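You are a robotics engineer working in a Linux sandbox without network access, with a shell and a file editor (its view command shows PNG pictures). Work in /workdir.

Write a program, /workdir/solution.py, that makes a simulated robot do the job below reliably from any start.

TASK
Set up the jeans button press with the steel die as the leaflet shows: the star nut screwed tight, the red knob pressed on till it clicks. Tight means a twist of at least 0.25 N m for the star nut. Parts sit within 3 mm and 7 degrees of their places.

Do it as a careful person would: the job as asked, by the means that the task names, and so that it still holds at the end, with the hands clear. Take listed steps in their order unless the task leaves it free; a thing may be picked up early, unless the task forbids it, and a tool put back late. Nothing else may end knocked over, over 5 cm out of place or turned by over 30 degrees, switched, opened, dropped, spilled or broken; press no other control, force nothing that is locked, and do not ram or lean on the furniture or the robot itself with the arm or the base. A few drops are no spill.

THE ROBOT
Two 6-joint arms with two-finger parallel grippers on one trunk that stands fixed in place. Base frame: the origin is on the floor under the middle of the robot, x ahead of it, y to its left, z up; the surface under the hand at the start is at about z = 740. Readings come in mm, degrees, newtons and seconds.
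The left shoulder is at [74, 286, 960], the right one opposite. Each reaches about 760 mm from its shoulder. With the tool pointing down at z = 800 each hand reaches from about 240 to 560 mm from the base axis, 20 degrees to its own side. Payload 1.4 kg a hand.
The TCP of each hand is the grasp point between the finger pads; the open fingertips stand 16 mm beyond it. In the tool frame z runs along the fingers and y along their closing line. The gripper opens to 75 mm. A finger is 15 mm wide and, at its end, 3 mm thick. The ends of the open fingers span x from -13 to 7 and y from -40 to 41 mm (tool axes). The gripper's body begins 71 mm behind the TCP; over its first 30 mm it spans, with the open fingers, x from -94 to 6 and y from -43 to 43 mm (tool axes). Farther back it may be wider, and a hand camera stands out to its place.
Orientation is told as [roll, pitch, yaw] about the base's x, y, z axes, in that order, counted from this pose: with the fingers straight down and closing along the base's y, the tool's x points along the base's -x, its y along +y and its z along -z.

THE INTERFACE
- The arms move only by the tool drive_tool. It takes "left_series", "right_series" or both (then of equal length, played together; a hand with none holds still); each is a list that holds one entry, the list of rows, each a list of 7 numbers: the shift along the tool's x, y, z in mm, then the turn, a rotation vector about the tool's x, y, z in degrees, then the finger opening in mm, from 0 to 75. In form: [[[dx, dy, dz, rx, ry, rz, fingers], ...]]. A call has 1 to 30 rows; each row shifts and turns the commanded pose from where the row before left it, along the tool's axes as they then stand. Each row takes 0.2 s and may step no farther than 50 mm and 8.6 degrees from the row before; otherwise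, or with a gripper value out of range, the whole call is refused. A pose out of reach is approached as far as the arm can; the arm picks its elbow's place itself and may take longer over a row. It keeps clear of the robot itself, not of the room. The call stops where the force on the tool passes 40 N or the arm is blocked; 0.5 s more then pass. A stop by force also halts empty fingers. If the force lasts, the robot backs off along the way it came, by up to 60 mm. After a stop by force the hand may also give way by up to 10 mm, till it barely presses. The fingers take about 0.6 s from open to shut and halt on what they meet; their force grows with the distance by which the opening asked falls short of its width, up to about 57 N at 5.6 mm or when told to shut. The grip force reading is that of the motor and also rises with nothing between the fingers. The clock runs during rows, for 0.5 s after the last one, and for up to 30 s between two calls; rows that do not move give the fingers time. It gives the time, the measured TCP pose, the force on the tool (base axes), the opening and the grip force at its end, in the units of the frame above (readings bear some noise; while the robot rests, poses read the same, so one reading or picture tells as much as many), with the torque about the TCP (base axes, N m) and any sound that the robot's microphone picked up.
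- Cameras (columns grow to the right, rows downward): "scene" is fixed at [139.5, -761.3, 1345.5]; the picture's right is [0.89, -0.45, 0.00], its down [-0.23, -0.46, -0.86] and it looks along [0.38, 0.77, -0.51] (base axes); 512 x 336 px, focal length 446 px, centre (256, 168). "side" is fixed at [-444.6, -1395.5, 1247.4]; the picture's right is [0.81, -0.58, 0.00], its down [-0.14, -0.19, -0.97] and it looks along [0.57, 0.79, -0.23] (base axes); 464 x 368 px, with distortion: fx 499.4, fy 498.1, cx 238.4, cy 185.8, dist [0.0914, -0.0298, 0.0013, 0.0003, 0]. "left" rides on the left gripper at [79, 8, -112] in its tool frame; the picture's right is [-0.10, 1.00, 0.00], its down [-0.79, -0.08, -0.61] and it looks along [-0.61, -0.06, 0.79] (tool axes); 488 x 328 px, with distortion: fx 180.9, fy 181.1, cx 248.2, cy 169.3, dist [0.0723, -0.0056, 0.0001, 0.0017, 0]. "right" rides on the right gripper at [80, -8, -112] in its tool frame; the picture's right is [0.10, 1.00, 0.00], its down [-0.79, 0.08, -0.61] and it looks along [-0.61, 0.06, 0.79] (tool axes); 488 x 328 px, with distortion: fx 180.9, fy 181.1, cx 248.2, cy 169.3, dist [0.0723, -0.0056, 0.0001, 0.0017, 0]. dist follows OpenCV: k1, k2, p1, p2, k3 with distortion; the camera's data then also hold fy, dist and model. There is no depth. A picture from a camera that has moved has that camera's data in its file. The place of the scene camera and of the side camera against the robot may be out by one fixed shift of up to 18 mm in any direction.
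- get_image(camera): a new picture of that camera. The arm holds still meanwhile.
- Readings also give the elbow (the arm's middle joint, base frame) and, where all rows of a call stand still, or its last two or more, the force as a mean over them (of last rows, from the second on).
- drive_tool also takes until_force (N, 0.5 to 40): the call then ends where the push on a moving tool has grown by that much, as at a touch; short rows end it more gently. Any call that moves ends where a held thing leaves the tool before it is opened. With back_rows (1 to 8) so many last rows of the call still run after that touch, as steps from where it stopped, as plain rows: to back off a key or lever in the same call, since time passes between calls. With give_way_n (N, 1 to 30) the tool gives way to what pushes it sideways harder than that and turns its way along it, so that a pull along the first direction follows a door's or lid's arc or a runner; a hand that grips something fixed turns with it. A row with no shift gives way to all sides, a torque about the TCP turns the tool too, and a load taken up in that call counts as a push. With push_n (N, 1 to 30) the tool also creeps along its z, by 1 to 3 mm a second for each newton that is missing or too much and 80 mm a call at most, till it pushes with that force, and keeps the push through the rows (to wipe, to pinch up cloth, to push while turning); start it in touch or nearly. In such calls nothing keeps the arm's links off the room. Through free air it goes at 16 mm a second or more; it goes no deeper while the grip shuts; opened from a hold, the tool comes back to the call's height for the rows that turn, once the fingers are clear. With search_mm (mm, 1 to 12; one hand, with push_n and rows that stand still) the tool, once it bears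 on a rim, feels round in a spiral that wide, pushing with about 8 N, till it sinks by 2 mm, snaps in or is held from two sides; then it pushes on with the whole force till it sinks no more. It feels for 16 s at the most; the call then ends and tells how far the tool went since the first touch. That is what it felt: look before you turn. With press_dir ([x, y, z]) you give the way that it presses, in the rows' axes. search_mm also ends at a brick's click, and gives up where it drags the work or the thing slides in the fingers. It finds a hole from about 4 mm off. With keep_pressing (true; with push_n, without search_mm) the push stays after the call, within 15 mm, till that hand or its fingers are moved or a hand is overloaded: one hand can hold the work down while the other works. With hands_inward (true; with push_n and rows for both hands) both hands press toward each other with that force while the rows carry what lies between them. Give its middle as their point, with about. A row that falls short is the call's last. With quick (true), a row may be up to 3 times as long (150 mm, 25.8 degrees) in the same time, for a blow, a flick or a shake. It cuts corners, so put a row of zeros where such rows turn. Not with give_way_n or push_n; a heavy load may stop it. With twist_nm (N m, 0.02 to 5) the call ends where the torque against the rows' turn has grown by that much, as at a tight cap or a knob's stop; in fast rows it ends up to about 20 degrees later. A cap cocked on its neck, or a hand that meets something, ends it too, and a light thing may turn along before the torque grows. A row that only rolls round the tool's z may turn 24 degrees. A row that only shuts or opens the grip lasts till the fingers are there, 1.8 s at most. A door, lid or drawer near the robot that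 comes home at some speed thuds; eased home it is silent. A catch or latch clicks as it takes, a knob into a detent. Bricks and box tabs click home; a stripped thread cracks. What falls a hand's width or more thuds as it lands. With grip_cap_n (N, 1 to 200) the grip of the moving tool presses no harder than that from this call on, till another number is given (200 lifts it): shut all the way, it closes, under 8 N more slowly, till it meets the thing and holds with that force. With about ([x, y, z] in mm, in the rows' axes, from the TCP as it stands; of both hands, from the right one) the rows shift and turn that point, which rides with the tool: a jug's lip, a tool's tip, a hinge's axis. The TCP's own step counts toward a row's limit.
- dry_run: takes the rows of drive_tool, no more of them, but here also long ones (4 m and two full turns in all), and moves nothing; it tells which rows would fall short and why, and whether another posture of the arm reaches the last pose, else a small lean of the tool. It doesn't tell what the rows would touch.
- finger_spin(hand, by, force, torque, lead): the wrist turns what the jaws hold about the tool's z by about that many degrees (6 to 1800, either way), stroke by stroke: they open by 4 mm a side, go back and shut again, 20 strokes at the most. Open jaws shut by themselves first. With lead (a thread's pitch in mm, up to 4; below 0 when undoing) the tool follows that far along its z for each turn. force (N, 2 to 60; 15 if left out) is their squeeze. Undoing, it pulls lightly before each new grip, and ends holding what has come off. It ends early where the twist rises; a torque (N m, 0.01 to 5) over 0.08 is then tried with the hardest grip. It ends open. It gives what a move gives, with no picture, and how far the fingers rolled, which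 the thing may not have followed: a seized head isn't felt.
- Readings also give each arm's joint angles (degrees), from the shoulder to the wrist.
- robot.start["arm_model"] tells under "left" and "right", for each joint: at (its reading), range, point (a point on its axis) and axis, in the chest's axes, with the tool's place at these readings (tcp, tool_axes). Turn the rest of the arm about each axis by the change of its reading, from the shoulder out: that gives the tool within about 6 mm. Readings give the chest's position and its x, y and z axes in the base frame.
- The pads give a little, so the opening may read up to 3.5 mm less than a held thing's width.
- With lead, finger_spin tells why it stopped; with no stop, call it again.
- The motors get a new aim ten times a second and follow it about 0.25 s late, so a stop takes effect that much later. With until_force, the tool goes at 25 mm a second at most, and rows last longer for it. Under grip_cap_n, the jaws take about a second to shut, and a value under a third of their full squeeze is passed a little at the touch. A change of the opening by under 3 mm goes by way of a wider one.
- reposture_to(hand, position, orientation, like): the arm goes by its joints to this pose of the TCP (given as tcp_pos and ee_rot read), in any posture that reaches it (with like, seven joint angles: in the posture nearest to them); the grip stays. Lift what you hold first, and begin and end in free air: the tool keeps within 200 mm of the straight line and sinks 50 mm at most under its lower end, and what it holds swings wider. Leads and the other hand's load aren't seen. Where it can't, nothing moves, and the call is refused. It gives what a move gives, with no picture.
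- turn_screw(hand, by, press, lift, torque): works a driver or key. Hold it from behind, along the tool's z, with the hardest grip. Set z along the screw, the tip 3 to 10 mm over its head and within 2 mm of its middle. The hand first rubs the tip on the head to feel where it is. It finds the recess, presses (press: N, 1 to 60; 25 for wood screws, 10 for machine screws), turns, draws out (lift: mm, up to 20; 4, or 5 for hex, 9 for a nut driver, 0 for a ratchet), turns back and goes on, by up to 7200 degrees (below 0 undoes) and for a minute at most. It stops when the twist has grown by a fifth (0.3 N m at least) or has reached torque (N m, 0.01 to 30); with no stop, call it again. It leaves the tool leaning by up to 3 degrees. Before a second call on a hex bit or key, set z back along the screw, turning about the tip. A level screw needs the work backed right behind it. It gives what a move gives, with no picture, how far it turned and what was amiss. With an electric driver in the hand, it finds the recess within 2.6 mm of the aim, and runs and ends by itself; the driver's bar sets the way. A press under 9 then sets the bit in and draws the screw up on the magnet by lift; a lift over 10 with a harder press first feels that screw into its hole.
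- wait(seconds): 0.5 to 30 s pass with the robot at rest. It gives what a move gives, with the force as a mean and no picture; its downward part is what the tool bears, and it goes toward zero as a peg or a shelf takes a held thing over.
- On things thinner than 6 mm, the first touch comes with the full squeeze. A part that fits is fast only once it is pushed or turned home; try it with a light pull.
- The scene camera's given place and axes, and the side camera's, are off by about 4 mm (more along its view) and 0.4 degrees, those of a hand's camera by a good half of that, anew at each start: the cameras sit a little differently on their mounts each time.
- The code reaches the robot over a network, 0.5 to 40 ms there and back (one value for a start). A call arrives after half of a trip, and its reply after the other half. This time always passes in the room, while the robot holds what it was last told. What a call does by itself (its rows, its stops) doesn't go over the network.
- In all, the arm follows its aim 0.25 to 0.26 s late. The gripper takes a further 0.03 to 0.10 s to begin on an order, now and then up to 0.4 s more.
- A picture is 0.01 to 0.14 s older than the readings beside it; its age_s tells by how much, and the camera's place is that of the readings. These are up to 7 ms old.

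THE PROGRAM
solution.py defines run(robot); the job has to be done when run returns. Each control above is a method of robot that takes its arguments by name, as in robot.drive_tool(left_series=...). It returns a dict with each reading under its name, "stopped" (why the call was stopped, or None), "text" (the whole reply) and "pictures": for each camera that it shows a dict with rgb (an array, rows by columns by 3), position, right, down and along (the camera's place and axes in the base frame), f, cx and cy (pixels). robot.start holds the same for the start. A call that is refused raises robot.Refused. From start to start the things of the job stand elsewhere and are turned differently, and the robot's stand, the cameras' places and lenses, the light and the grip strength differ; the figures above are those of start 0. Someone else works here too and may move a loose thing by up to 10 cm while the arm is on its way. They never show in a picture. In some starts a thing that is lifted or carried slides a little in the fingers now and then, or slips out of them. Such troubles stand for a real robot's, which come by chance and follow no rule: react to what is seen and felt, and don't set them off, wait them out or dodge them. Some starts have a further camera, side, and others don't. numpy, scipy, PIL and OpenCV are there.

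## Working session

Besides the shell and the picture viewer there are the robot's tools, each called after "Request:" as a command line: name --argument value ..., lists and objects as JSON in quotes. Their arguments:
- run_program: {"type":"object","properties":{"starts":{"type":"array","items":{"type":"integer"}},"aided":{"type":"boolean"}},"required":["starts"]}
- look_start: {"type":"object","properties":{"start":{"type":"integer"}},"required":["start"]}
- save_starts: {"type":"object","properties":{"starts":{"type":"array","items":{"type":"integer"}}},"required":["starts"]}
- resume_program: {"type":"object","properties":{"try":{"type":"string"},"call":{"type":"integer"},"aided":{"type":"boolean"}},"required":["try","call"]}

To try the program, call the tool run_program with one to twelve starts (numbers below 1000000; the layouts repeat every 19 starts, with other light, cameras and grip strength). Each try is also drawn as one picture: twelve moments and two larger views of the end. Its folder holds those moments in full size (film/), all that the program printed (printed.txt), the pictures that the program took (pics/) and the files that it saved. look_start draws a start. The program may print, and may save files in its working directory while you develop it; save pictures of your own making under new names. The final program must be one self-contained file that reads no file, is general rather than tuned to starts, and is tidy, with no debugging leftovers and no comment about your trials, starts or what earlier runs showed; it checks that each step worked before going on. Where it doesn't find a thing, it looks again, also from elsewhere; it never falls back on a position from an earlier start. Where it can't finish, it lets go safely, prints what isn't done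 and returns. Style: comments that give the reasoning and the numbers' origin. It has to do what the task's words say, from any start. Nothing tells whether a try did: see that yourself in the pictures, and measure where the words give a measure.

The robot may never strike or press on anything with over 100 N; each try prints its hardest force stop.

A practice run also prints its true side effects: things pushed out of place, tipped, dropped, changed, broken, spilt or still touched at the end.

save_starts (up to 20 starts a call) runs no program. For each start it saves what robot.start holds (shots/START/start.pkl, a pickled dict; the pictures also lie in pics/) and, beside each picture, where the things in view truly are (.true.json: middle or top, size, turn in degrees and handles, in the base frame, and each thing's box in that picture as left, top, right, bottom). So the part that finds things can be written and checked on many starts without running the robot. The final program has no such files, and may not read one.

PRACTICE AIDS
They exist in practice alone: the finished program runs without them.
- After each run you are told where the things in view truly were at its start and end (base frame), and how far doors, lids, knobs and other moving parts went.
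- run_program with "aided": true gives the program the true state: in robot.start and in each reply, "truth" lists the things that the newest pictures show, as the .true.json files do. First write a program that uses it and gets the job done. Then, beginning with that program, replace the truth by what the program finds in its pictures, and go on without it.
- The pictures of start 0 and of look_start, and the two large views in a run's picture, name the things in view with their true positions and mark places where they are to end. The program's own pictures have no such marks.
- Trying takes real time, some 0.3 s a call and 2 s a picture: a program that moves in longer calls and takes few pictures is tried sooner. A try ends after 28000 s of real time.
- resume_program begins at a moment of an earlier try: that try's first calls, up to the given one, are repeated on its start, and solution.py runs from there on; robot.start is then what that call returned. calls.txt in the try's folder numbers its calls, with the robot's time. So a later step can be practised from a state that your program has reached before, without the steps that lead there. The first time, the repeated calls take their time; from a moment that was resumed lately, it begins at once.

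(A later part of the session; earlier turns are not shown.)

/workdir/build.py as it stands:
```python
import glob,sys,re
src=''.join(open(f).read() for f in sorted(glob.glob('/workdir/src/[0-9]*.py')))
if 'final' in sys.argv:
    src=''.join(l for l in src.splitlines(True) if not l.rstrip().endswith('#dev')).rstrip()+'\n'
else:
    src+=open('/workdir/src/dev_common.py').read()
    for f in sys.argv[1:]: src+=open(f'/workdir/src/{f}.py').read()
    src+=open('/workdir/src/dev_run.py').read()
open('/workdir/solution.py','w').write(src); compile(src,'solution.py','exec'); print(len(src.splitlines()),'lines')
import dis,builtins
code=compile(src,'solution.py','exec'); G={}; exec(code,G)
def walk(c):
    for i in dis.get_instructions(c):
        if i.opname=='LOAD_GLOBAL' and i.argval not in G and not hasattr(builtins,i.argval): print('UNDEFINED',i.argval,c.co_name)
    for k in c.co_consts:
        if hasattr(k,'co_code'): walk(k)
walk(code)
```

```bash
cd /workdir && cat src/80_ops*
```

```text
# ----------------------------------------------------------------------------------------------
# Taking and fitting
# ----------------------------------------------------------------------------------------------
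HOME = 2.0      # a part this near its depth (mm) is in; the task allows 3 and the cameras are good to 1
PITCH = 1.5     # of the stud's M10 thread
SEATING = 1860  # degrees from the thread's start until the nut meets the head: 7.75 mm of thread
TIGHT = 0.7     # N m as read: the 0.25 asked for, and room for the joints' friction in the reading


class Fitter:
    def __init__(self, driver):
        self.driver, self.world = driver, driver.world
        self.transfer = None    # the leg that is under way
        self.turned, self.tight = 0.0, False        # the nut's degrees since its thread took
        self.spin = 0.0         # how the part in hand is to stand in its seat, of the ways that are alike

    def seat(self, name):
        return seat_of(self.world, name) @ upright((0, 0, 0), self.spin)

    def make_room(self, arm, tools):
        """Parks the other arm if it is near any of these poses of the tool."""
        if self.world.arm_clearance(arm, *arm.spheres(arm.joints_for(np.array(tools)))).min() < 35:
            self.driver.travel(self.world.other(arm), PARKED)

    def watch(self, arm, target):
        """Brings the other arm's camera to see a point across the working hand's own view."""
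        world, other = self.world, self.world.other(arm)
        q, eyes, cost = viewpoints(world, other, target, (170, 210, 260, 330, 420), (25, 40, 55))
        if len(q):
            sights = unit(target - eyes)
            across = np.linalg.norm(cross(sights, unit((target - arm.camera.pose[:3, 3]) * [1, 1, 0])), axis=1)
            cost += (np.linalg.norm(target - eyes, axis=1) / 150 / across.clip(0.1)) ** 2
            screen, probes = Screen(arm, False), target + PROBES
            best = min(np.argsort(cost)[:40], key=lambda i: cost[i] + 6 * screen.hides(probes, eyes[i]).mean())
            self.driver.travel(other, q[best])
            note("watch", norm(target - eyes[best]), sights[best], cost[best])  #dev

    def take(self, transfer, just_found):
        """Comes down on a part from above, looking again at each stage, and lifts it."""
        world, driver, arm = self.world, self.driver, transfer.arm
        thing, how = world.things[transfer.name], HANDLING[transfer.name]
        costs = resting_costs(world, arm, thing.name, thing.pose)[:, transfer.grip]
        hold = how.symmetries[costs.argmin()] @ how.tools[transfer.grip]
        self.make_room(arm, [thing.pose @ hold])
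        arm.jaws = transfer.width + GAP
        driver.travel(arm, raised(arm, shifted(thing.pose @ hold, EZ * LIFT), CRUISE))
        thing.loosen(spread([1.5, 1.5, 0], [0, 0, 2]))
        # It may have been moved meanwhile, so the first look must show it well. Closer in, and where
        # close-ups have only just shown it, a weak outline is put down to shade or glare.
        for height, within, enough in ((28, 4.0, 0.6 if just_found else 1.1), (0, 1.5, 0.5), (0, 1.5, 0.4)):
            if driver.look(arm.name).get(thing.name, 1) < enough * least_share(thing.name):
                raise Lost(f"the {thing.name} does not show in its place")
            if height:
                driver.travel(arm, arm.joints_for(shifted(thing.pose @ hold, EZ * height)))
            driver.settle(arm, shifted(thing.pose @ hold, EZ * height), within)
        note("grasp miss", twist_between(arm.pose, thing.pose @ hold)[:3], arm.name, LEANS[transfer.grip % len(LEANS)], arm.q)  #dev
        transfer.origin = arm.pose
        self.grip(arm, thing, hold, transfer.width)
        self.lift(arm)

    def lift(self, arm):
        """Straight up, until a held part is out of any hole that it is in."""
        height = height_in_seat(self.world, arm.held.name) if arm.held else None
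        self.driver.nudge(arm, EZ * (LIFT if height is None else SEATS[arm.held.name].stroke + HOVER - height), pace=15)

    def grip(self, arm, thing, hold, width):
        before = inverse(arm.pose) @ thing.pose
        arm.width = width
        self.driver.set_jaws(arm, 0.0)
        if not 0.8 * width - 1 < arm.opening < width + 3:      # the pads give, and the nut has flutes
            raise Lost(f"the fingers closed to {arm.opening:.0f} mm on the {thing.name}")
        # The pads centre the part and turn its closing line onto theirs.
        pinch = apply(before @ hold, PINCH)
        turn = rot(cross((before @ hold)[:3, 1], EY))
        thing.put(pose(pinch * [1, 0, 1] - turn @ pinch, turn) @ before, spread(0.15, 0.3), arm)
        arm.held = thing
        self.allow_slide(thing, 0.7)

    @staticmethod
    def allow_slide(thing, amount):
        """A held part can shift along the pads and swing between them; the ball can also roll."""
        roll = 1.5 * (thing.name == "knob")
        lever = carried(thing.local[:3, 3] - PINCH)
        thing.loosen(amount ** 2 * lever @ spread([1, 0, 1], [roll, 1.5, roll]) @ lever.T)

    def regard(self, arm):
        """Measures the held part with both hands' cameras. It counts as having slid only if that
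        fits the pictures clearly better."""
        world, belief, thing = self.world, self.world.belief, arm.held
        pictures = [self.driver.shoot(each.name) for each in (arm, world.other(arm))]
        for picture in pictures:
            world.digest(picture, [name for name in FIT_ORDER if name != thing.name])
        x, P, trials = belief.x, belief.P, []
        before = thing.local  #dev
        for slide, handicap in ((0.25, 0.0), (2.5, 0.07), (7.0, 0.14)):
            belief.x, belief.P = x.copy(), P.copy()
            self.allow_slide(thing, slide)
            for picture in pictures:
                world.digest(picture, [thing.name])
            shares = [world.digest(picture, [thing.name], learn=False).get(thing.name) for picture in pictures]
            share = np.mean([share for share in shares if share is not None] or [0.0])
            trials.append((share - handicap, share, belief.x, belief.P))
        _, share, belief.x, belief.P = max(trials, key=lambda trial: trial[0])
        note("slid", np.array([t[1] for t in trials]), twist_between(before, thing.local) * [1, 1, 1, 57, 57, 57], thing.middle, tilt_of(thing.pose), truth_of(thing.name))  #dev
        for picture in pictures:  #dev
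            looked(world, picture, {})  #dev
        if share < 0.7 * least_share(thing.name):
            raise Stuck(f"the {thing.name} does not show in the fingers as it was taken")

    def miss(self, thing):
        """The twist at a held part's mouth that would bring it home."""
        mouth = pose(mouth_of(thing.name))
        return twist_between(thing.pose @ mouth, self.seat(thing.name) @ mouth)

    def carry_to_seat(self, transfer):
        world, arm = self.world, transfer.arm
        thing, how = arm.held, HANDLING[transfer.name]
        costs = seating_costs(world, arm, thing.name)[:, transfer.grip]
        placed = how.symmetries[costs.argmin()] @ how.tools[transfer.grip] @ thing.local
        if placed[2, 2] < 0:        # it is the same upside down, so call its other end the foot
            flip = how.symmetries[-1]
            placed = placed @ flip
            thing.put(thing.local @ flip, spread(0.3, 0.3), arm)
        self.spin = yaw_of(min(how.symmetries, key=lambda T: norm((T - placed)[:3, :3])))
        seat, stroke = self.seat(thing.name), SEATS[thing.name].stroke
        low, high = (shifted(seat, EZ * height) @ inverse(thing.local) for height in (0, stroke + HOVER))
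        self.make_room(arm, [low, high])
        self.driver.travel(arm, arm.joints_for(high))
        self.watch(arm, apply(seat, mouth_of(thing.name) + EZ * (stroke + 8)))

    def line_up(self, arm):
        """Brings the held part to 3 mm above its hole, measuring on the way down."""
        thing = arm.held
        for height, within in ((11, 1.5), (3, 0.7)):
            self.regard(arm)
            above = shifted(self.seat(thing.name), EZ * (SEATS[thing.name].stroke + height))
            self.driver.settle(arm, above @ inverse(thing.local), within, weights=(1, 1, 0.3))

    def lower(self, arm, depth):
        """Lowers the held part until it is `depth` above home or bears on something."""
        thing, behind = arm.held, 0.0
        # Friction holds the arm back by up to 7 mm; farther behind its aim, it bears on something.
        while -self.miss(thing)[2] > depth and behind < 10:
            miss = self.miss(thing)
            guided = SEATS[thing.name].stroke + miss[2] > 7
            step = np.clip(-miss[2], 3, 12) if guided else 3.0
            twist = miss * [0.8, 0.8, 0, 0.4, 0.4, 0.4] * (not guided) - [0, 0, step, 0, 0, 0]
            lever = arm.pose[:3, 3] - apply(thing.pose, mouth_of(thing.name))
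            self.driver.nudge(arm, carried(lever) @ twist, pace=6)
            behind = max(behind + step - (self.miss(thing)[2] - miss[2]), 0)
            note("down", self.miss(thing) * [1, 1, 1, 57, 57, 57], behind)  #dev

    def feel_in(self, arm):
        down = arm.linkage.forward(arm.told)[0][:3, :3].T @ -EZ
        self.driver.call(arm, [[0] * 7] * 3, push_n=8, search_mm=4, press_dir=down.tolist())
        note("search", self.miss(arm.held) * [1, 1, 1, 57, 57, 57], arm.force)  #dev

    def clicked(self):
        return "snap" in self.driver.sounds or "click" in self.driver.sounds

    def insert(self, arm):
        """Slides the held part home. Where it catches, it is first pushed straight, then felt in,
        and failing that drawn back and lined up afresh."""
        driver, thing = self.driver, arm.held

        def short():
            return -self.miss(thing)[2]

        for _ in range(3):
            self.line_up(arm)
            before = math.inf
            while short() < before - 2:
                before = short()
                self.lower(arm, 1.0)
                caught = short()
                driver.relax(arm, press=4.0)
                note("pressed", self.miss(thing) * [1, 1, 1, 57, 57, 57], arm.force)  #dev
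                if short() > max(HOME, caught - 2):
                    self.feel_in(arm)
                driver.relax(arm)
                if short() < HOME:
                    self.regard(arm)       # the fingers may have gone on without the part
                    if short() < HOME:
                        return
            driver.nudge(arm, EZ * (SEATS[thing.name].stroke + 12 - short()), pace=8)
        raise Stuck(f"the {thing.name} does not go in")

    def press_on(self, arm):
        """Presses the knob onto the ram's pin until it clicks. The ram sinks on its spring meanwhile,
        so depth tells nothing, and it is let up again before the fingers open."""
        driver, knob = self.driver, arm.held
        for _ in range(3):
            self.line_up(arm)
            driver.sounds = ""
            self.lower(arm, 1.0)
            for press in range(4, 30, 3):
                if self.clicked():
                    driver.relax(arm)
                    driver.nudge(arm, EZ * max(self.miss(knob)[2], 0), pace=5)
                    return
                driver.relax(arm, press=press)
                note("pressed", press, self.miss(knob) * [1, 1, 1, 57, 57, 57], arm.force)  #dev
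                if press == 10 and not self.clicked():
                    self.feel_in(arm)
            driver.relax(arm)
            driver.nudge(arm, EZ * (SEATS["knob"].stroke + 12 + self.miss(knob)[2]), pace=5)
        raise Stuck("the knob does not click")

    def let_go(self, arm):
        """Opens the fingers without a jolt: the part's weight is handed over first."""
        self.driver.relax(arm, press=SEATS[arm.held.name].weight)
        self.world.release(arm)
        self.driver.set_jaws(arm, arm.width + GAP)

    def back_out(self, arm):
        """Draws the open fingers up; slantwise, in the pads' plane, where the arm cannot go straight up."""
        T = arm.pose_at(arm.aim)
        ways = np.array([rot(T[:3, 1] * slant * DEG) @ EZ * 32 for slant in (0, 20, -20, 40, -40, 60, -60)])
        q = arm.joints_for(shifted(T, ways))
        room = self.world.clearance(*arm.spheres(q)).min(1)
        best = (np.minimum(arm.linkage.slack(q), 2) + np.minimum(room, 4)).argmax()
        path = arm.joints_for(shifted(T, np.outer(np.linspace(0.25, 1, 4), ways[best])))
        self.driver.follow(arm, list(arm.linkage.bounded(path)), pace=15)

    def withdraw(self, arm, thing):
        """Leaves a part, and makes sure that it has stayed where it was left."""
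        self.back_out(arm)
        shares = [self.driver.look(each.name).get(thing.name, 0) for each in (arm, self.world.other(arm))]
        note("left", self.miss(thing) * [1, 1, 1, 57, 57, 57], truth_of(thing.name))  #dev
        if max(shares) < 0.8 * least_share(thing.name):
            raise Lost(f"the {thing.name} does not show where it was left")

    def set_down(self, transfer):
        driver, arm = self.driver, transfer.arm
        thing, how = arm.held, HANDLING[transfer.name]
        costs = resting_costs(self.world, arm, thing.name, transfer.stop)[:, transfer.grip]
        wanted = transfer.stop @ how.symmetries[costs.argmin()] @ how.tools[transfer.grip]
        stop = min(transfer.stop @ how.symmetries, key=lambda T: norm((T - wanted @ thing.local)[:3, :3]))
        self.make_room(arm, [wanted])
        driver.travel(arm, arm.joints_for(shifted(stop @ inverse(thing.local), EZ * HOVER)))
        self.watch(arm, thing.middle)
        self.regard(arm)
        driver.settle(arm, shifted(stop @ inverse(thing.local), EZ * 3), 1.5)
        driver.nudge(arm, EZ * -7, pace=3)

    def put_back(self, transfer):
        """Returns a part that cannot be fitted as it is held to where it was taken. It may hang lower
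        than it did, so it is lowered until the hand falls behind its aim."""
        driver, arm = self.driver, transfer.arm
        if height_in_seat(self.world, transfer.name) is not None:
            self.lift(arm)
        driver.travel(arm, arm.joints_for(shifted(transfer.origin, EZ * 30)))
        for height in range(27, -7, -3):
            if arm.pose[2, 3] - transfer.origin[2, 3] > height + 10:
                break
            driver.nudge(arm, EZ * -3, still=1)
        self.let_go(arm)

    def turn_nut(self, arm, by):
        """Turns the held nut clockwise by so many degrees about the stud, pressing lightly, or until
        it is tight. The robot's twist stop can come late, so where the nut may be about to seat it is
        turned in small steps and the torque is read after each."""
        axis, first, before = seat_of(self.world, "nut"), arm.pose, self.turned
        whole, readings = True, 0
        for _ in range(60):
            left = before + by - self.turned
            if self.tight or left < 5:
                break
            step = np.clip(SEATING - 150 - self.turned, min(8, left), left) if whole and arm.torque[2] < 0.25 else 3
            arc = [axis @ upright((0, 0, 0), -a) @ inverse(axis) @ arm.pose for a in np.linspace(0, step, 30)]
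            whole = self.driver.trace(arm, arc, turn=4.5, press=3.0, still=2, twist_nm=0.5)
            self.turned = before - twist_between(first, arm.pose)[5] / DEG
            readings += arm.torque[2] > TIGHT
            self.tight = readings > 1
            note("turn", whole, step, self.turned, arm.force, arm.torque, arm.opening, truth_of("nut"))  #dev

    def note_nut(self):
        """The started nut can only be on the stud, as low as its turns have brought it."""
        height = max(SEATS["nut"].stroke - self.turned / 360 * PITCH, 0)
        place = seat_of(self.world, "nut")[:3, 3] + EZ * height
        return self.world.place("nut", upright(place, yaw_of(self.world.things["nut"].pose)), spread(0.5, [0.5, 0.5, 5]))

    def start_nut(self, arm):
        """Sets the nut on the stud and gives it a quarter turn. A light pull then raises the soft
        arm by about 2 mm if the thread has taken, and by over twice that if it has not."""
        driver, nut = self.driver, arm.held
        for attempt in range(3):
            self.line_up(arm)
            self.lower(arm, SEATS["nut"].stroke - 2)
            driver.relax(arm, press=3.0)
            note("pressed", self.miss(nut) * [1, 1, 1, 57, 57, 57], arm.force)  #dev
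            if attempt:
                self.feel_in(arm)
            driver.travel(self.world.other(arm), PARKED)
            self.turn_nut(arm, 90)
            low = arm.pose[2, 3]
            driver.relax(arm, press=-4.0)
            note("pull", arm.pose[2, 3] - low, arm.force, truth_of("nut"))  #dev
            if arm.pose[2, 3] - low < 3.7:
                return
            self.turned = 0.0
            driver.nudge(arm, EZ * 15, pace=8)
            driver.travel(arm, arm.joints_for(shifted(self.seat("nut"), EZ * 30) @ inverse(nut.local)))
            self.watch(arm, nut.middle)
        raise Stuck("the nut does not take the thread")

    def tighten(self):
        """Screws the started nut down stroke by stroke."""
        world, driver = self.world, self.driver
        arm, start, lean, span = plan_strokes(world)
        outward = heading(seat_of(world, "nut")[:3, 3] - arm.linkage.foot)
        note("strokes", arm.name, start, lean, span)  #dev

        def tool(yaw, lean):
            return pose(apply(nut.pose, EZ * 15), tool_axes(yaw, lean)) @ pose(-PINCH)

        nut = self.note_nut()
        while not self.tight:
            if self.turned > 2 * SEATING:
                self.turned = 0.0
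                raise Stuck("the nut turns without getting tight")
            if norm(arm.pose[:3, 3] - nut.middle) > 25:
                self.free_hands()
                self.make_room(arm, [tool(start, lean), tool(start - span, lean)])
                arm.jaws = STAR + GAP
                driver.travel(arm, arm.joints_for(shifted(tool(start, lean), EZ * 22)))
            else:       # the open fingers swing back round the nut
                now, leaning = facing(arm.pose)
                way = np.linspace([wrap(now - outward), leaning], [wrap(start - outward), lean], 30)
                driver.trace(arm, [arm.pose, *(tool(outward + a, b) for a, b in way)])
            driver.look(arm.name, ["base", "head", "riser", "block", "nut"])
            note("nut", self.turned, self.miss(nut)[:3], truth_of("nut"))  #dev
            driver.settle(arm, tool(start, lean), 1.5)
            turned, self.turned = self.turned, 0.0      # not started after all, if the fingers miss it
            self.grip(arm, nut, inverse(nut.pose) @ tool(start, lean), STAR)
            self.turned = turned
            self.turn_nut(arm, span)
            self.let_go(arm)
            self.note_nut()
        note("tight", self.turned)  #dev
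        self.back_out(arm)

    def is_done(self, name):
        """Does the part stand in its seat, and is it fast if it has to be?"""
        if name == "nut":
            if self.tight and self.turned < SEATING - 360 * HOME / PITCH:
                raise Stuck("the nut has jammed before it met the head")
            return self.tight
        height = height_in_seat(self.world, name)
        if name == "knob":
            return height is not None and self.clicked()
        return height is not None and height < 1.5 * HOME

    def advance(self, name, just_found):
        """One leg of a part's way: to a stop on the table, into its seat, or down its thread."""
        thing, height = self.world.things[name], height_in_seat(self.world, name)
        if name == "nut" and (self.turned or height is not None):
            # Where its turns are not known, its height tells them to within one.
            self.turned = self.turned or 360 * (1 + max(SEATS["nut"].stroke - height, 0) / PITCH)
            self.tighten()
            return
        self.transfer = plan_transfer(self.world, name)
        arm = self.transfer.arm
        self.take(self.transfer, just_found)
        if self.transfer.stop is None:
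            self.carry_to_seat(self.transfer)
            {"nut": self.start_nut, "knob": self.press_on}.get(name, self.insert)(arm)
        else:
            self.set_down(self.transfer)
        self.let_go(arm)
        if not self.is_threaded(name):
            self.withdraw(arm, thing)

    def is_threaded(self, name):
        return name == "nut" and self.turned > 0

    def free_hands(self):
        """After a mishap: nothing stays in the fingers, and both hands are up in the clear."""
        for arm in self.world.arms.values():
            if arm.held and not self.is_threaded(arm.held.name):
                self.put_back(self.transfer)
            elif arm.held:
                self.let_go(arm)
            if arm.jaws == 0:
                self.driver.relax(arm)
                self.driver.set_jaws(arm, min(max(arm.opening, arm.width) + GAP, 75))
            if self.world.clearance(*arm.spheres(arm.q)).min() < 15:
                self.back_out(arm)
```

```bash
cd /workdir && cat src/00_head.py src/05_errors.py src/22_parts.py src/24_handling.py src/60_plan.py
```

```text
"""Sets up the jeans button press."""
import math
from collections import namedtuple
from functools import lru_cache

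import cv2
import numpy as np
from numpy.lib.stride_tricks import sliding_window_view
from scipy.spatial import ConvexHull, cKDTree
from scipy.spatial.distance import cdist
from scipy.spatial.transform import Rotation

PIXEL_ORIGIN = -0.28
FRAME = 64

GAMMA = 1.7

class Stuck(Exception):
    """A step cannot be done the way it was planned."""


class Lost(Stuck):
    """A part is not where it was thought to be, on the table or in the fingers."""


# Sizes in mm, measured by fitting these outlines to hand-camera pictures. Each part's origin is
# the middle of its underside. The base's lies under the die hole, with x toward the post; the
# head's x runs from its round hole to its square one.
TABLE_Z = 740.0
PLATE_TOP, POST_X, POST_TOP, STUD_TOP = 20.0, 76.0, 97.0, 105.0
LEAFLET_SLOPE = 54.5        # degrees; the leaflet's x runs up the sheet from the middle of its foot


def base_shape():
    shape = Shape(BLUE).box(145, 80, 0, PLATE_TOP, 37.4, rounding=2.2).rim(circle(7.3, count=20), PLATE_TOP)
    for x in (-10, 85):
        for y in (-49, 49):
            shape.box(24, 26, 0, 8, x, y)
    shape.box(17.8, 17.8, PLATE_TOP - 3, POST_TOP, POST_X, paint=STEEL)
    return shape.lathe([(4.8, POST_TOP - 2), (4.8, STUD_TOP)], POST_X, STEEL, count=16)


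SHAPES = {name: shape.done() for name, shape in {
    "base": base_shape(),
    "block": (Shape(WOOD).box(160.2, 48.3, 0, 30.2).box(170, 64, 0, 3.8, rounding=0.3)
              .lathe([(11, 29), (11, 44)], paint=DARK, count=24)),        # with the eyelet die in it
    "leaflet": Shape(STEEL).box(300, 420, -2, 0, 150, rounding=0.2),      # paler or darker than its ground
    "die": (Shape(STEEL).lathe([(6, 0), (6, 12), (11, 12), (11, 24.6), (1, 26)], count=32)
            .rim(circle(10.5), 25, STEEL).rim(circle(10.8), 12, STEEL, -1).rim(circle(5.8, count=18), 0, STEEL, -1)),
    "ring": Shape(BRASS).lathe([(16, 0), (16, 17.7)], count=48),
    "riser": (Shape(DARK).box(31.9, 31.9, 0, 51, rounding=2.3)
              .rim(rectangle(20.2, 20.2), 51).rim(rectangle(20.2, 20.2), 0, faces=-1)),
    "head": (Shape(BLUE).box(111.7, 35.8, 0, 28, rounding=2.9)
             .rim(rectangle(18.5, 18.5, POST_X / 2), 28).rim(circle(10.8, -POST_X / 2), 28)
             .rim(rectangle(18.5, 18.5, POST_X / 2), 0, faces=-1).rim(circle(7, -POST_X / 2, count=20), 0, faces=-1)),
    "nut": (Shape(DARK).lathe([(11, 0), (11, 10)], paint=BRASS, count=24)
            .lathe([(22.8, 10), (22.8, 19.7)], lobes=lambda a: 0.887 + 0.113 * np.cos(6 * a), count=72)),
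    "spring": Shape(STEEL).lathe([(8.7, 0.3), (8.7, 27.5)], count=28),
    "ram": (Shape(STEEL).lathe([(6, 0), (6, 62), (12, 62), (12, 75.5), (5, 75.5), (5, 85.5)], count=28)
            .rim(circle(11.7), 75.5, STEEL)),
    "knob": Shape(RED).lathe([(10.8, 0), (10.8, 6.5), (17.2, 12), (19.1, 17), (19.5, 22), (18.7, 26),
                              (15, 30), (6, 32.3), (1, 33)], count=48),
}.items()}


# ----------------------------------------------------------------------------------------------
# Handling: how each part can lie, be held and be fitted.
# ----------------------------------------------------------------------------------------------
PINCH = np.array([0.0, 0.0, 9.0])       # the point of the pads that holds a part: 6 mm from the tips
ROUND = 24                              # a round part is tried in steps of 15 degrees
STAR = 44.0                             # the width of the nut's star
LEANS = np.arange(-180, 180, 5)


class Handling:
    """`turns`: how often the part repeats round its axis; `flips`: whether it is the same upside
    down. `grips`: (point, closing line, width, reluctance). `downs`: the sides it can rest on."""

    def __init__(self, name, turns, flips, grips, downs):
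        shape = SHAPES[name]
        self.turns, self.round = turns, turns == ROUND
        same = [upright((0, 0, 0), 360 * k / turns) for k in range(turns)]
        self.symmetries = np.array(same + [T @ pose(EZ * shape.height, rot(EY * math.pi)) for T in same] * flips)
        self.tools, self.widths, self.reluctance = [], [], []
        for point, closing, width, reluctance in grips:
            x = EX if abs(closing[2]) > 0.5 else cross(closing, EZ)
            for lean in LEANS:
                R = np.c_[x, closing, cross(x, closing)] @ tool_axes(0, lean)
                self.tools.append(pose(point - R @ PINCH, R))
                self.widths.append(width)
                self.reluctance.append(reluctance)
        self.tools, self.widths, self.reluctance = map(np.array, (self.tools, self.widths, self.reluctance))
        self.rests = []         # poses on a surface at z = 0, with the middle over the origin
        for down in unit(downs):
            y = EZ if abs(down[1]) > 0.5 else EY
            R = np.array([cross(y, -down), y, -down])
            self.rests.append(pose([*-(R @ shape.middle)[:2], (shape.points @ down).max()], R))


# Grips leave the fingertips 2 mm or more above whatever the part is set on. The slanting rests
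# are those on two rims: the ram on its foot and collar, the nut and knob on hub and edge.
HANDLING = {name: Handling(name, *how) for name, how in {
    "die": (ROUND, False, [(EZ * 21.5, EY, 22, 0), (EZ * 16.5, EY, 22, 1)], [-EZ, EX, EZ]),
    "ring": (ROUND, True, [(EZ * 12.5, EY, 32, 0)], [-EZ, EX]),
    "riser": (4, True, [(EZ * 37, EY, 32, 0), (EZ * 44, EY, 32, 2)], [-EZ, EX]),
    "head": (1, False, [(EZ * 14, s * axis, width, 0) for axis, width in ((EY, 36), (EZ, 28)) for s in (1, -1)],
             [-EZ, EZ, EY, -EY, EX, -EX]),
    "nut": (ROUND, False, [(EZ * 15, EY, STAR, 0), (EZ * 11.5, EY, STAR, 2)], [-EZ, EZ, (0.65, 0, -0.76)]),
    "spring": (ROUND, True, [(EZ * 21, EY, 18, 0)], [-EZ, EX]),
    "ram": (ROUND, False, [(EZ * 68, EY, 24, 0)], [-EZ, (1, 0, -0.097), EZ]),
    "knob": (ROUND, False, [(EZ * 20, EY, 39, 0)], [-EZ, EZ, (0.88, 0, -0.47)]),
}.items()}

# Where each part belongs, in the leaflet's order: its place in the base's axes, how far it slides
# in from where it can first touch, and its weight (N, from the force readings while it is held).
Seat = namedtuple("Seat", "place stroke weight")
SEATS = {
    "die": Seat((0, 0, PLATE_TOP - 12), 12.0, 0.45),
    "ring": Seat((0, 0, PLATE_TOP), 13.0, 0.6),
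    "riser": Seat((POST_X, 0, PLATE_TOP), POST_TOP - PLATE_TOP, 2.7),
    "head": Seat((POST_X / 2, 0, 70), POST_TOP - 70, 2.5),
    "nut": Seat((POST_X, 0, 98), STUD_TOP - 98, 0.3),
    "spring": Seat((0, 0, 93), 5.0, 0.2),
    "ram": Seat((0, 0, 57.5), 63.5, 0.6),
    "knob": Seat((0, 0, 133.5), 10.0, 0.4),
}


# ----------------------------------------------------------------------------------------------
# Planning: grips, viewpoints and ways through the air. Costs are squared shortfalls from a
# comfortable margin, scaled so that 1 is a mild drawback.
# ----------------------------------------------------------------------------------------------
GAP = 16.0          # how much wider than a part the fingers open for it
LIFT = 45.0         # how far a part is raised straight up before it travels
HOVER = 24.0        # how far above the first touch a part arrives: the stud, a slide and some sag
CLEAR = TABLE_Z + 108       # above the tallest loose part, the ram, wherever that has been put
CRUISE = CLEAR + 20         # the TCP's least height on its way
BENT = 45.0         # with a straighter elbow than this reading, the arm falls behind in fast moves
PARKED = np.array([-5.0, -5.0, 100.0, 70.0, 90.0, 0.0])     # drawn in before its own shoulder


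def shortfall(value, comfortable, scale):
    return (np.maximum(comfortable - value, 0) / scale) ** 2


def grip_costs(world, arm, name, T, others):
    """The cost of each (symmetry, grip) on a part at the pose T. The arm must also reach with the
    part at the poses `others`."""
    how = HANDLING[name]
    holds = how.symmetries[:, None] @ how.tools
    tools = T @ holds
    costs = np.full(tools.shape[:2], np.inf)
    usable = (np.abs(tools[..., 2, 1]) < 0.11) & (tools[..., 2, 2] < 0.1)
    slack = np.min([arm.linkage.slack(arm.joints_for(P @ holds[usable])) for P in [T, *others]], 0)
    costs[usable] = np.where(slack > 3, shortfall(slack, 25, 10), np.inf)
    for width in np.unique(how.widths):
        which = np.isfinite(costs) & (how.widths == width)
        if not which.any():
            continue
        q = arm.joints_for(tools[which])
        centres, radii = arm.spheres(q, width + GAP)
        room = world.clearance(centres, radii, but=[name])
        own = SHAPES[name].distance(apply(inverse(T), centres.reshape(-1, 3))).reshape(room.shape) - radii
        tips, body = room[:, :TIP_SPHERES].min(1), room[:, TIP_SPHERES:].min(1)
        lean = np.arccos(-tools[which][:, 2, 2].clip(-1, 1)) / DEG
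        cost = (shortfall(tips, 6, 3) + shortfall(body, 18, 6) + shortfall(body, 5, 1) + (lean / 40) ** 2
                + ((q[:, 4] - 90) / 50) ** 2 + (q[:, 5] / 100) ** 2)
        costs[which] += np.where((tips > -0.5) & (body > 1) & (own.min(1) > 2), cost, np.inf)
    return costs


def resting_costs(world, arm, name, T):
    return grip_costs(world, arm, name, T, [shifted(T, EZ * LIFT)])


def mouth_of(name):
    """The middle of a part's hole or shank, on its underside, in its own axes."""
    return EX * POST_X / 2 * (name == "head")


def seat_of(world, name):
    base = world.things["base"].pose
    seat = upright(apply(base, SEATS[name].place), yaw_of(base))
    if name == "knob" and height_in_seat(world, "ram") is not None:     # the ram leans a little on its spring
        seat[:2, 3] = apply(world.things["ram"].pose, EZ * SHAPES["ram"].height)[:2]
    return seat


def height_in_seat(world, name):
    """How far above home a part stands in its hole or on its post; None if it is elsewhere."""
    if name not in world.things:
        return None
    thing = world.things[name]
    off = thing.middle - apply(seat_of(world, name), thing.shape.middle)
    inside = norm(off[:2]) < 5 and -6 < off[2] < SEATS[name].stroke + 2 and abs(thing.pose[2, 2]) > 0.96
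    return off[2] if inside else None


def seating_costs(world, arm, name):
    seat = seat_of(world, name)
    others = [shifted(seat, EZ * (SEATS[name].stroke + HOVER))]
    if name == "nut":       # it must be turned well into its thread before it can be let go
        others += [seat @ upright((0, 0, 0), turn) for turn in (-45, -90)]
    return grip_costs(world, arm, name, seat, others)


def free_spots(world, name, count=8):
    """Spread-out places on the table with room for a part. They lie among the things that stood
    on the table at the start, so the table is there."""
    x, y = np.meshgrid(np.arange(290, 561, 15.0), np.arange(-300, 501, 15.0))
    spots = np.c_[x.ravel(), y.ravel(), np.full(x.size, TABLE_Z)]
    spots = spots[(spots[:, :2] @ world.floor[:, :2].T + world.floor[:, 2]).max(1) < 15]
    room = np.min([thing.shape.distance(apply(inverse(thing.pose), spots + EZ * 10))
                   for other, thing in world.things.items() if other != name], 0)
    room = np.minimum(room, world.cloth.query(spots)[0]) - SHAPES[name].reach
    chosen = []
    for i in np.argsort(-room):
        if room[i] > 20 and len(chosen) < count and all(norm(spots[i] - spot) > 70 for spot in chosen):
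            chosen.append(spots[i])
    return chosen


class Transfer:
    """One hand takes a part with one grip to its seat or, to grip it anew, to a `stop`."""

    def __init__(self, name, arm, grip, stop):
        self.name, self.arm, self.grip, self.stop = name, arm, grip, stop
        self.width = HANDLING[name].widths[grip]
        self.origin = None      # the tool's pose when the part was taken


def plan_transfer(world, name):
    """The first leg of the cheapest way to bring a part to its seat, with up to four stops on
    the table to turn it over or change hands."""
    arms, how = list(world.arms.values()), HANDLING[name]

    def best(costs_for):
        return np.concatenate([costs_for(arm).min(0) + how.reluctance / 2 for arm in arms])

    def transfer(choice, stop=None):
        return Transfer(name, arms[choice // len(how.tools)], choice % len(how.tools), stop)

    here = best(lambda arm: resting_costs(world, arm, name, world.things[name].pose))
    onward = best(lambda arm: seating_costs(world, arm, name))
    direct = here + onward
    note("plan", name, direct.min())  #dev
    if direct.min() < 14:
        return transfer(direct.argmin())
    stops = [upright(spot, yaw) @ rest for spot in free_spots(world, name) for rest in how.rests
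             for yaw in ([0] if how.round and abs(rest[2, 2]) > 0.99 else range(0, 360, 30))]
    costs = np.array([best(lambda arm: resting_costs(world, arm, name, T)) for T in stops])
    if stops:
        for _ in range(4):
            left = (costs + onward).min(1) + 8      # what remains from each stop, and its own risk
            onward = np.minimum(onward, (costs + left[:, None]).min(0))
        total = here + costs + left[:, None]
        note("plan with stops", total.min())  #dev
        if total.min() < direct.min():
            stop, choice = np.unravel_index(total.argmin(), total.shape)
            return transfer(choice, stops[stop])
    if np.isfinite(direct.min()):
        return transfer(direct.argmin())
    raise Stuck(f"no hand can bring the {name} to its place")


def plan_strokes(world):
    """The arm for the strokes on the nut, the yaw at which they begin, the hand's lean and their angle.
    The stud is mostly out of reach for an upright hand, so the leaning hand swings round it."""
    seat, plans = seat_of(world, "nut"), []
    for arm in world.arms.values():
        costs = grip_costs(world, arm, "nut", seat, [shifted(seat, EZ * SEATS["nut"].stroke)])[:, :len(LEANS)]
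        # The worst posture along each stroke, and a cost for the many new grips that short strokes need.
        totals = np.array([np.max([np.roll(costs, k, 0) for k in range(steps + 1)], 0) + 60 / steps
                           for steps in range(1, 11)])
        steps, start, lean = np.unravel_index(totals.argmin(), totals.shape)
        away = norm(arm.pose[:3, 3] - seat[:3, 3]) > 50       # the hand that is there already is preferred
        plans.append((totals.min() + 8 * away, arm, yaw_of(seat) + start * 360 / ROUND, LEANS[lean], (steps + 1) * 360 / ROUND))
    return min(plans, key=lambda plan: plan[0])[1:]


def viewpoints(world, arm, target, distances, slopes, other_q=None):
    """Joint readings from which an arm's camera sees a point past its own fingers, well clear of
    everything; with the camera's places and the postures' costs."""
    axes, sights = [], []
    for bearing in range(0, 360, 15):
        for slope in slopes:
            # The clear part of the picture lies 0 to 25 degrees in front of the tool's z.
            for aside, ahead in ((0, 12), (0, 24), (-35, 20), (35, 20)):
                axes.append(tool_axes(bearing + aside, 90 - slope - ahead))
                sights.append(towards(bearing) * math.cos(slope * DEG) - EZ * math.sin(slope * DEG))
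    eyes = (target - np.multiply.outer(distances, sights)).reshape(-1, 3)
    axes = np.tile(axes, (len(distances), 1, 1))
    q = arm.joints_for(poses(eyes - axes @ arm.mount[:3, 3], axes))
    slack = arm.linkage.slack(q)
    keep = (slack > 5) & (q[:, 2] > BENT) & (q[:, 0] > -25) & (q[:, 0] < 65)       # off the walls and the trunk
    q, eyes, slack = q[keep], eyes[keep], slack[keep]
    centres, radii = arm.spheres(q)
    keep = world.clearance(centres, radii).min(1) > 25
    keep &= (centres[..., 2] - radii).min(1) > CLEAR
    keep &= (centres[:, :-5, 0] - radii[:-5]).min(1) > 110       # the hand stays in front of the trunk
    keep[keep] = world.arm_clearance(arm, centres[keep], radii, other_q) > 40
    cost = shortfall(slack, 15, 15) + ((q[:, 4] - 90) / 120) ** 2 + np.abs(q - arm.q).max(1) / 400
    return q[keep], eyes[keep], cost[keep]


def densified(path, step):
    """A joint path with points no more than `step` degrees apart."""
    legs = [np.linspace(a, b, int(np.abs(b - a).max() / step) + 2)[1:] for a, b in zip(path, path[1:])]
    return np.concatenate([path[:1], *legs])


def raised(arm, T, height, drawn=0.0):
    """Joint readings above the tool pose T, drawn toward the shoulder so as to stay in reach."""
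    out = (T[:3, 3] - arm.linkage.foot) * [1, 1, 0]
    rise = max(height - T[2, 3], 0)
    back = np.minimum(drawn + 0.3 * rise + np.arange(0, 200, 5), max(norm(out) - 260, 0))
    q = arm.joints_for(shifted(T, EZ * rise - np.outer(back, unit(out))))
    q = q[q[:, 2].clip(None, BENT).argmax()]
    q[2] = max(q[2], BENT)
    return arm.linkage.bounded(q, 3)


def route(world, arm, goal):
    """A joint path to `goal` that keeps the arm and its load off everything, or None."""
    held = arm.held
    load = apply(held.local, held.shape.points[::len(held.shape.points) // 50]) if held else np.zeros((0, 3))
    ends = [arm.pose_at(q) for q in (arm.q, goal)]

    def swept(path):
        q = densified(path, 2.0)
        T = arm.pose_at(q)
        centres, radii = arm.spheres(q)
        centres = np.concatenate([centres, load @ np.swapaxes(T[:, :3, :3], 1, 2) + T[:, None, :3, 3]], 1)
        return centres, np.r_[radii, np.ones(len(load))]

    def lowest(path):
        centres, radii = swept(path)
        return (centres[..., 2] - radii).min()

    def is_clear(path):
        centres, radii = swept(path)
        gone = np.r_[0, np.linalg.norm(np.diff(centres[:, :2].mean(1), axis=0), axis=1).cumsum()]
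        for room, wanted in ((world.clearance(centres, radii, [held.name] if held else []).min(1), 20),
                             (world.arm_clearance(arm, centres, radii), 30)):
            # Near its ends the path can be no clearer than the ends themselves.
            if (room + 2 < np.minimum(wanted, np.minimum(room[0] + gone / 8, room[-1] + (gone[-1] - gone) / 8))).any():
                return False
        return True

    near = norm((ends[0] - ends[1])[:2, 3]) < 60
    if near and is_clear([arm.q, goal]) and lowest([arm.q, goal]) > min(lowest([arm.q]), lowest([goal]), CLEAR) - 4:
        return [goal]
    cruise = CRUISE + (held.shape.height if held else 0)
    for extra, drawn in ((0, 0), (25, 0), (50, 0), (80, 0), (130, 0), (80, 80), (190, 0), (130, 160), (240, 160)):
        path = [arm.q, *(raised(arm, T, cruise + extra, drawn) for T in ends), goal]
        if lowest(path[1:3]) > CLEAR and is_clear(path):
            return path[1:]
    return None
```

```bash
cd /workdir && cat src/70_motion.py src/75_scout.py src/dev_run.py src/dev_common.py; python3 build.py
```

```text
# ----------------------------------------------------------------------------------------------
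# Moving and looking
# ----------------------------------------------------------------------------------------------
class Driver:
    def __init__(self, robot, world):
        self.robot, self.world = robot, world
        self.sounds = ""

    def listen(self, reply):
        self.sounds += "".join(line for line in reply["text"].splitlines() if line.startswith("heard"))

    def call(self, arm, rows, **options):
        """Runs rows, and tells whether they ran to their end."""
        reply = self.robot.drive_tool(**{arm.name + "_series": [np.round(rows, 4).tolist()]}, **options)
        for each in self.world.arms.values():
            each.read(reply)
        self.listen(reply)
        whole = not reply["stopped"] and "out of reach" not in reply["text"]
        if not whole or "push_n" in options:        # the robot then goes on from the measured pose
            arm.aim = arm.told = arm.q
        if arm.held and (arm.opening < 0.7 * arm.width or "left the" in (reply["stopped"] or "")):
            thing = self.world.release(arm)
            raise Lost(f"the {thing.name} slipped out of the fingers")
        return whole

    def follow(self, arm, path, pace=35.0, turn=7.5, still=0, press=0.0, **options):
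        """Leads the aim through joint readings, at up to `pace` mm and `turn` degrees a row. The
        soft joints are told to go as much farther as they will give under the held part's weight
        and under a push of `press` newtons straight down its hole."""
        q = densified([arm.aim, *path], 0.5)
        T = arm.linkage.forward(q)[0]
        steps = np.linalg.norm(np.diff(T[:, :3, 3], axis=0), axis=1) / pace
        turns = np.linalg.norm(np.diff(T[:, :3, :3], axis=0), axis=(1, 2)) / math.sqrt(2) / (turn * DEG)
        bends = np.abs(np.diff(q[:, 2])) / np.where(q[1:, 2] < BENT, 4, 20)
        gone = np.r_[0, (np.max([steps, turns, bends], 0) + 1e-9).cumsum()]
        count = math.ceil(gone[-1])
        # The first and last rows of a long move are half as long, to start and stop softly.
        marks = np.linspace(0.5, gone[-1] - 0.5, count) if count > 2 else np.linspace(0, gone[-1], count + 1)[1:-1]
        aims = np.array([np.interp(np.r_[marks, [gone[-1]] * (1 + still)], gone, joint) for joint in q.T]).T
        lifts = []
        if arm.held:
            lifts = [(apply(arm.held.local, arm.held.shape.middle), SEATS[arm.held.name].weight),
                     (apply(arm.held.local, mouth_of(arm.held.name)), -press)]
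        told = aims + arm.give(aims, lifts)
        if np.abs(told[0] - aims[0] - arm.told + arm.aim).max() > 0.5:      # a change of load comes first
            ramp = densified([arm.told, arm.aim + told[0] - aims[0]], 1.5)[1:]
            aims, told = np.r_[[arm.aim] * len(ramp), aims], np.r_[ramp, told]
        T = arm.linkage.forward(np.r_[[arm.told], told])[0]
        rows = [[*move[:3, 3], *rotvec(move[:3, :3]) / DEG, arm.jaws] for move in np.linalg.inv(T[:-1]) @ T[1:]]
        for first in range(0, len(rows), 30):
            last = min(first + 30, len(rows)) - 1
            arm.aim, arm.told = aims[last], told[last]
            if not self.call(arm, rows[first:last + 1], **options):
                return False
        return True

    def trace(self, arm, tools, **options):
        """Moves the aim as the tool would move from the first of these poses through the others."""
        q = arm.joints_for(np.array(tools))
        q = q[1:] - q[0] + arm.aim
        if arm.linkage.slack(q).min() < min(arm.linkage.slack(arm.aim) - 0.5, -4):
            raise Stuck(f"the {arm.name} arm is at the end of its reach")
        return self.follow(arm, list(q), **options)

    def nudge(self, arm, twist, **options):
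        """Moves the aim along a straight line by a twist (or a plain shift) in the room's axes."""
        twist, T = np.pad(np.asarray(twist, float), (0, 6 - len(twist))), arm.pose_at(arm.aim)
        count = int(max(norm(twist[:3]) / 8, norm(twist[3:]) / (3 * DEG))) + 1
        return self.trace(arm, [twisted(T, twist * k / count) for k in range(count + 1)], **options)

    def relax(self, arm, press=0.0):
        """Takes all strain out of the arm where it stands, but for a straight push."""
        arm.aim = arm.q
        self.follow(arm, [arm.q], press=press)

    def settle(self, arm, T, within, weights=(1, 1, 1), tries=6):
        """The joints stick, so the aim is moved by what is missing until the tool is at T."""
        for _ in range(tries):
            miss = twist_between(arm.pose, T)
            if norm(miss[:3] * weights) < within and norm(miss[3:]) < within * DEG:
                break
            if np.abs(arm.aim - arm.q).max() > 4:       # friction accounts for about 1 degree
                self.relax(arm)
                raise Stuck(f"something holds the {arm.name} hand back")
            self.nudge(arm, miss * (1.0 if norm(miss[:3]) > 5 else 0.9), pace=15)

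    def set_jaws(self, arm, opening):
        arm.jaws = opening
        self.call(arm, [[0, 0, 0, 0, 0, 0, opening]])

    def travel(self, arm, goal):
        """Through free air to the joint readings `goal`; the other arm makes way if it must."""
        if np.abs(goal - arm.q).max() < 1.5:
            return
        path, other = route(self.world, arm, goal), self.world.other(arm)
        if path is None and other.held is None and route(self.world, other, PARKED):
            self.travel(other, PARKED)
            path = route(self.world, arm, goal)
        if path is None:
            raise Stuck(f"the {arm.name} arm has no free way")
        if not self.follow(arm, path, pace=28.0 if arm.held else 40.0):
            raise Stuck(f"the {arm.name} arm was stopped on its way")

    def shoot(self, camera):
        reply = self.robot.get_image(camera=camera)
        self.listen(reply)
        picture = Picture(camera, reply["pictures"][camera])
        if camera in self.world.arms:
            self.world.arms[camera].read_picture(picture)
        return self.world.stamp(picture)

    def look(self, camera, names=FIT_ORDER):
        """Takes a picture and learns from it. Gives the share of each outline that was found."""
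        picture = self.shoot(camera)
        shares = self.world.digest(picture, names)
        looked(self.world, picture, shares)  #dev
        return shares


# ----------------------------------------------------------------------------------------------
# Looking round
# ----------------------------------------------------------------------------------------------
OVERVIEW = (260, 300, 340), (40, 55, 70)        # distances (mm) and slopes (degrees) of the sight line
CLOSE_UP = (190, 215, 240, 270, 310, 360), (30, 42, 55, 68)


class Scout:
    def __init__(self, driver):
        self.driver, self.world = driver, driver.world
        self.rounds = 0

    def snap(self, camera):
        picture = self.driver.shoot(camera)
        shares = self.world.digest(picture)
        looked(self.world, picture, shares)  #dev
        self.world.keep(picture)
        return picture

    def visit(self, target, view, arms=None, but=()):
        """Takes a picture of a point, from near and from a side that the album does not have yet."""
        world, options = self.world, []
        for arm in arms or world.arms.values():
            q, eyes, cost = viewpoints(world, arm, target, *view, other_q=PARKED)
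            distance = np.linalg.norm(eyes - target, axis=1)
            cost += (distance / view[0][0]) ** 2
            for picture in world.album:
                cost += 2 * np.exp(-(np.linalg.norm(eyes - picture.pose[:3, 3], axis=1) / (0.6 * distance)) ** 2)
            for i in np.argsort(cost)[:30]:
                options.append((cost[i] + 3 * world.covered(target + PROBES, eyes[i], but).mean(), arm, q[i]))
        for _, arm, q in sorted(options, key=lambda option: option[0])[:10]:
            self.driver.travel(world.other(arm), PARKED)
            if route(world, arm, q):
                arm.jaws = 75.0     # the camera looks through between the fingers
                self.driver.travel(arm, q)
                return self.snap(arm.name)
        return None

    def look_round(self, centre, radius):
        """Pictures of a round area, aimed at other points each time."""
        self.rounds += 1
        count = round(radius / 60)
        for k in range(count):
            x, y, _ = centre + 0.55 * radius * towards(360 * k / count + 37 * self.rounds)
            self.visit(np.array([max(x, 270), y, TABLE_Z + 15]), OVERVIEW)

    def adopt(self, match, doubt=spread([3, 3, 0.05], [0.02, 0.02, 3])):
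        """Takes a fit for true, and measures the thing in the pictures that show it best."""
        thing = self.world.place(match.name, match.pose, doubt)
        for picture in clearest(self.world, self.world.album, thing.middle, 6, [match.name]):
            self.world.digest(picture, [match.name])
        thing.misses = 0
        note("FOUND", match.name, match.score, thing.middle, tilt_of(thing.pose), yaw_of(thing.pose), truth_of(match.name))  #dev

    def find_base(self):
        """The base is large and of one colour, so a single picture is enough to go by."""
        def pictures():
            yield from list(self.world.album)
            for y in (0, 250, -250):
                yield self.visit(np.array([420.0, y, TABLE_Z]), OVERVIEW)
                yield self.snap("scene")

        for picture in filter(None, pictures()):
            matches = search(self.world, [picture], "base", (450, 0), 600)
            if matches and matches[0].score > FAIR:
                self.world.place("base", matches[0].pose, spread([30, 30, 0.05], [0.02, 0.02, 5]))
                self.world.digest(picture)
                return
        raise Stuck("the press is not to be seen")

    def review(self):
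        """Measures in the album's pictures what was not known yet when they were taken, and drops
        those that disagree with the rest."""
        world = self.world
        for picture in list(world.album):
            shares = world.digest(picture, [name for name in FIT_ORDER if name not in picture.learnt])
            if "base" in shares and not picture.learnt:
                note("DROPPED picture", picture.camera, shares)  #dev
                world.album.remove(picture)
        for picture in world.album:
            world.restamp(picture)

    def note_leaflet(self):
        self.world.things.pop("leaflet", None)
        match = find_leaflet(self.world)
        note("leaflet", match.score, match.pose[:3, 3], yaw_of(match.pose))  #dev
        if match.score > FAIR:
            self.world.place("leaflet", match.pose, spread(1, 1))

    def survey(self, start):
        """Finds the base, learns both arms' errors from views of it, and then finds all the rest."""
        world = self.world
        for camera in ("scene", "left", "right"):
            picture = world.stamp(Picture(camera, start["pictures"][camera]))
            if camera in world.arms:
                world.measure_mount(picture)
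            world.keep(picture)
        self.find_base()
        self.review()
        press = world.things["base"].middle - EZ * 20
        for arm in world.arms.values():
            for _ in range(2):
                self.visit(press, OVERVIEW, [arm])
        self.review()
        self.note_leaflet()
        world.planes = np.array([*world.planes, *find_walls(world)])
        self.look_round(press, 360)
        self.review()
        self.note_leaflet()
        world.cloth = cKDTree(find_cloth(world))
        missing = [name for name in FIT_ORDER[1:] if not self.pick_out(name, press, 400)]
        if missing:
            self.look_round(press, 480)
            for name in missing:
                self.pick_out(name, press, 560)
        feet = [apply(thing.pose, thing.shape.points) for name, thing in world.things.items() if name != "leaflet"]
        world.floor = ConvexHull(np.concatenate(feet)[:, :2]).equations

    def pick_out(self, name, centre, radius):
        """Searches the album for a thing, and looks closely at the best fits before believing one."""
        world, shape = self.world, SHAPES[name]
        best = Match(FAIR - 0.06 * (shape.paint == STEEL), name, None)      # a lying die is faint in a blurred camera
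        rivals = [other for other in SEATS if other != name and other not in world.things
                  and SHAPES[other].paint == shape.paint]
        for match in search(world, world.album, name, centre, radius)[:5]:
            if best.score > SURE or match.score < best.score - 0.15:
                break
            middle = apply(match.pose, shape.middle)
            for picture in (clearest(world, world.album, middle, 2) + [None])[:2]:
                if name != "block" and (picture is None or norm(picture.pose[:3, 3] - middle) > 235):
                    self.visit(middle, CLOSE_UP)
            spot = on_ground(world, np.array([[*middle[:2], TABLE_Z]]))[0]
            first = match.score  #dev
            match, *others = (match_at(world, world.album, each, spot) for each in [name] + rivals)
            note("try", name, first, match.score, [round(m.score, 2) for m in others], middle)  #dev
            if has_room(world, match) and all(match.score > other.score for other in [best] + others):
                best = match
        if best.pose is not None:
            self.adopt(best)
        return best.pose is not None

    def pick_out_in_seat(self, name):
        """Has a part fallen into its seat, wholly or partly?"""
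        world, seat = self.world, seat_of(self.world, name)
        top = apply(seat, EZ * SHAPES[name].height)
        for _ in range(2):
            self.visit(top, CLOSE_UP)
        pictures = clearest(world, world.album, top, 5)
        best = max((slide_to_fit(world, pictures, name, seat @ upright(EZ * height, turn), 2)
                    for height in np.arange(0, SEATS[name].stroke + 1, 1.5)
                    for turn in (range(0, 60, 10) if name == "nut" else [0])), key=lambda match: match.score)
        note("in seat?", name, best.score, best.pose[:3, 3] - seat[:3, 3])  #dev
        seen = best.score > FAIR - 0.06 * (SHAPES[name].paint == DARK)      # black on dark blue
        if seen:
            self.adopt(best, spread(1.5, 3))
        return seen

    def find(self, name):
        """Looks for a thing afresh: first round where it was last seen, then all over the table."""
        world = self.world
        lost, press = world.things.pop(name, None), world.things["base"].middle
        world.album.clear()
        for centre, radius in ([(lost.middle, 180)] if lost else []) + [(press, 400), (press, 560)]:
            self.look_round(centre, radius)
            self.snap("scene")
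            if self.pick_out(name, centre, radius):
                return True
            if name in SEATS and radius < 200 and norm((centre - press)[:2]) < 60 and self.pick_out_in_seat(name):
                return True
        return False

    def follow_moved(self):
        """Finds anew any loose thing that has stopped showing in its place, lest a hand run into it."""
        for name, thing in list(self.world.things.items()):
            if thing.misses > 3 and (name == "block" or height_in_seat(self.world, name) is None):
                note("EXC moved", name, truth_of(name))  #dev
                self.find(name)


import pickle,os,time
np.set_printoptions(precision=2,suppress=True,linewidth=200)
DEV={'log':[],'n':0,'truth':{}}
def fmt(a): return round(float(a),2) if isinstance(a,(float,np.floating)) else a
def note(*a):
    with open('notes.txt','a') as f: print(f"[{DEV['n']}]",*map(fmt,a),file=f)
def looked(w,pic,shares):
    os.makedirs('ov',exist_ok=True); cv2.imwrite(f"ov/{DEV['n']:03d}_{pic.camera}.jpg",overlay(w,pic))
    note('  look',pic.camera,' '.join(f'{k}:{v:.2f}' for k,v in shares.items()))
def truth_of(n):
    t=DEV['truth'].get(TN.get(n)); return t and (t['centre'],t['yaw'],t['tilt'],t['foot_top_z'],DEV['n']-t['n'])
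KNOWN=('time_s','left_','right_','chest','truth','left joints allow','right joints allow')
class Spy:
    def __init__(s,r): s.r=r; s.start=r.start; s.Refused=r.Refused; s.keep('start',{},r.start)
    def keep(s,name,kw,l):
        DEV['log'].append({**l,'call':name,'kw':kw})
        for t in l.get('truth',[]): DEV['truth'][t['name']]={**t,'n':DEV['n']}
    def __getattr__(s,name):
        def f(**kw):
            l=getattr(s.r,name)(**kw); DEV['n']+=1; s.keep(name,kw,l)
            if name!='get_image':
                x=[t for t in l['text'].split('\n') if not t.startswith(KNOWN)]
                if x or l['stopped']: note('  TEXT',' / '.join(x).replace('; the commanded pose is now the measured one',' (reset)'))
            return l
        return f
_run=run
def run(robot):
    t0=time.process_time()
    try: _run(Spy(robot))
    except Exception:
        import traceback; note(traceback.format_exc()); print('CRASH',traceback.format_exc()[-150:])
    finally:
        pickle.dump(DEV['log'],open('log.pkl','wb')); note('cpu',round(time.process_time()-t0),'calls',DEV['n'])
TN={'die':'steel die','ring':'guide ring','riser':'square riser','head':'press head','nut':'star nut','spring':'return spring','ram':'ram','knob':'palm knob','block':'die block'}
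def true_pose(n,t):
    R=rot(EZ*(t['yaw']+90)*DEG)@rot(EY*t['tilt']*DEG)
    return pose(np.array(t['centre'])-R@[0,0,t['size'][2]/2],R) if t['tilt'] else upright(t['centre'][:2]+[t['foot_top_z'][0]],t['yaw']+90)
def overlay(w,pic,z=2):
    im=cv2.resize(pic.rgb[:,:,::-1],None,fx=z,fy=z,interpolation=cv2.INTER_CUBIC)
    for n,t in w.things.items():
        P=w.outline(pic,n,t.pose)[0]
        for u in pic.project(apply(inverse(pic.pose)@t.pose,P)): cv2.circle(im,tuple(np.rint(((u+.5)*z-.5)*16).astype(int)),8,(0,255,0),-1,cv2.LINE_AA,4)
    return im
def report(w):
    for n in TN:
        t=DEV['truth'].get(TN[n])
        if n not in w.things: note('RESULT',n,'MISSING',t and t['centre'])
        elif t:
            T=w.things[n].pose; note('RESULT',n,round(norm(w.things[n].middle-t['centre'])),f"t{tilt_of(T):.0f}/{t['tilt']}" if tilt_of(T)>2 or t['tilt'] else '',round(wrap(yaw_of(T)-90-t['yaw'])) if n=='head' else '')
2326 lines
```

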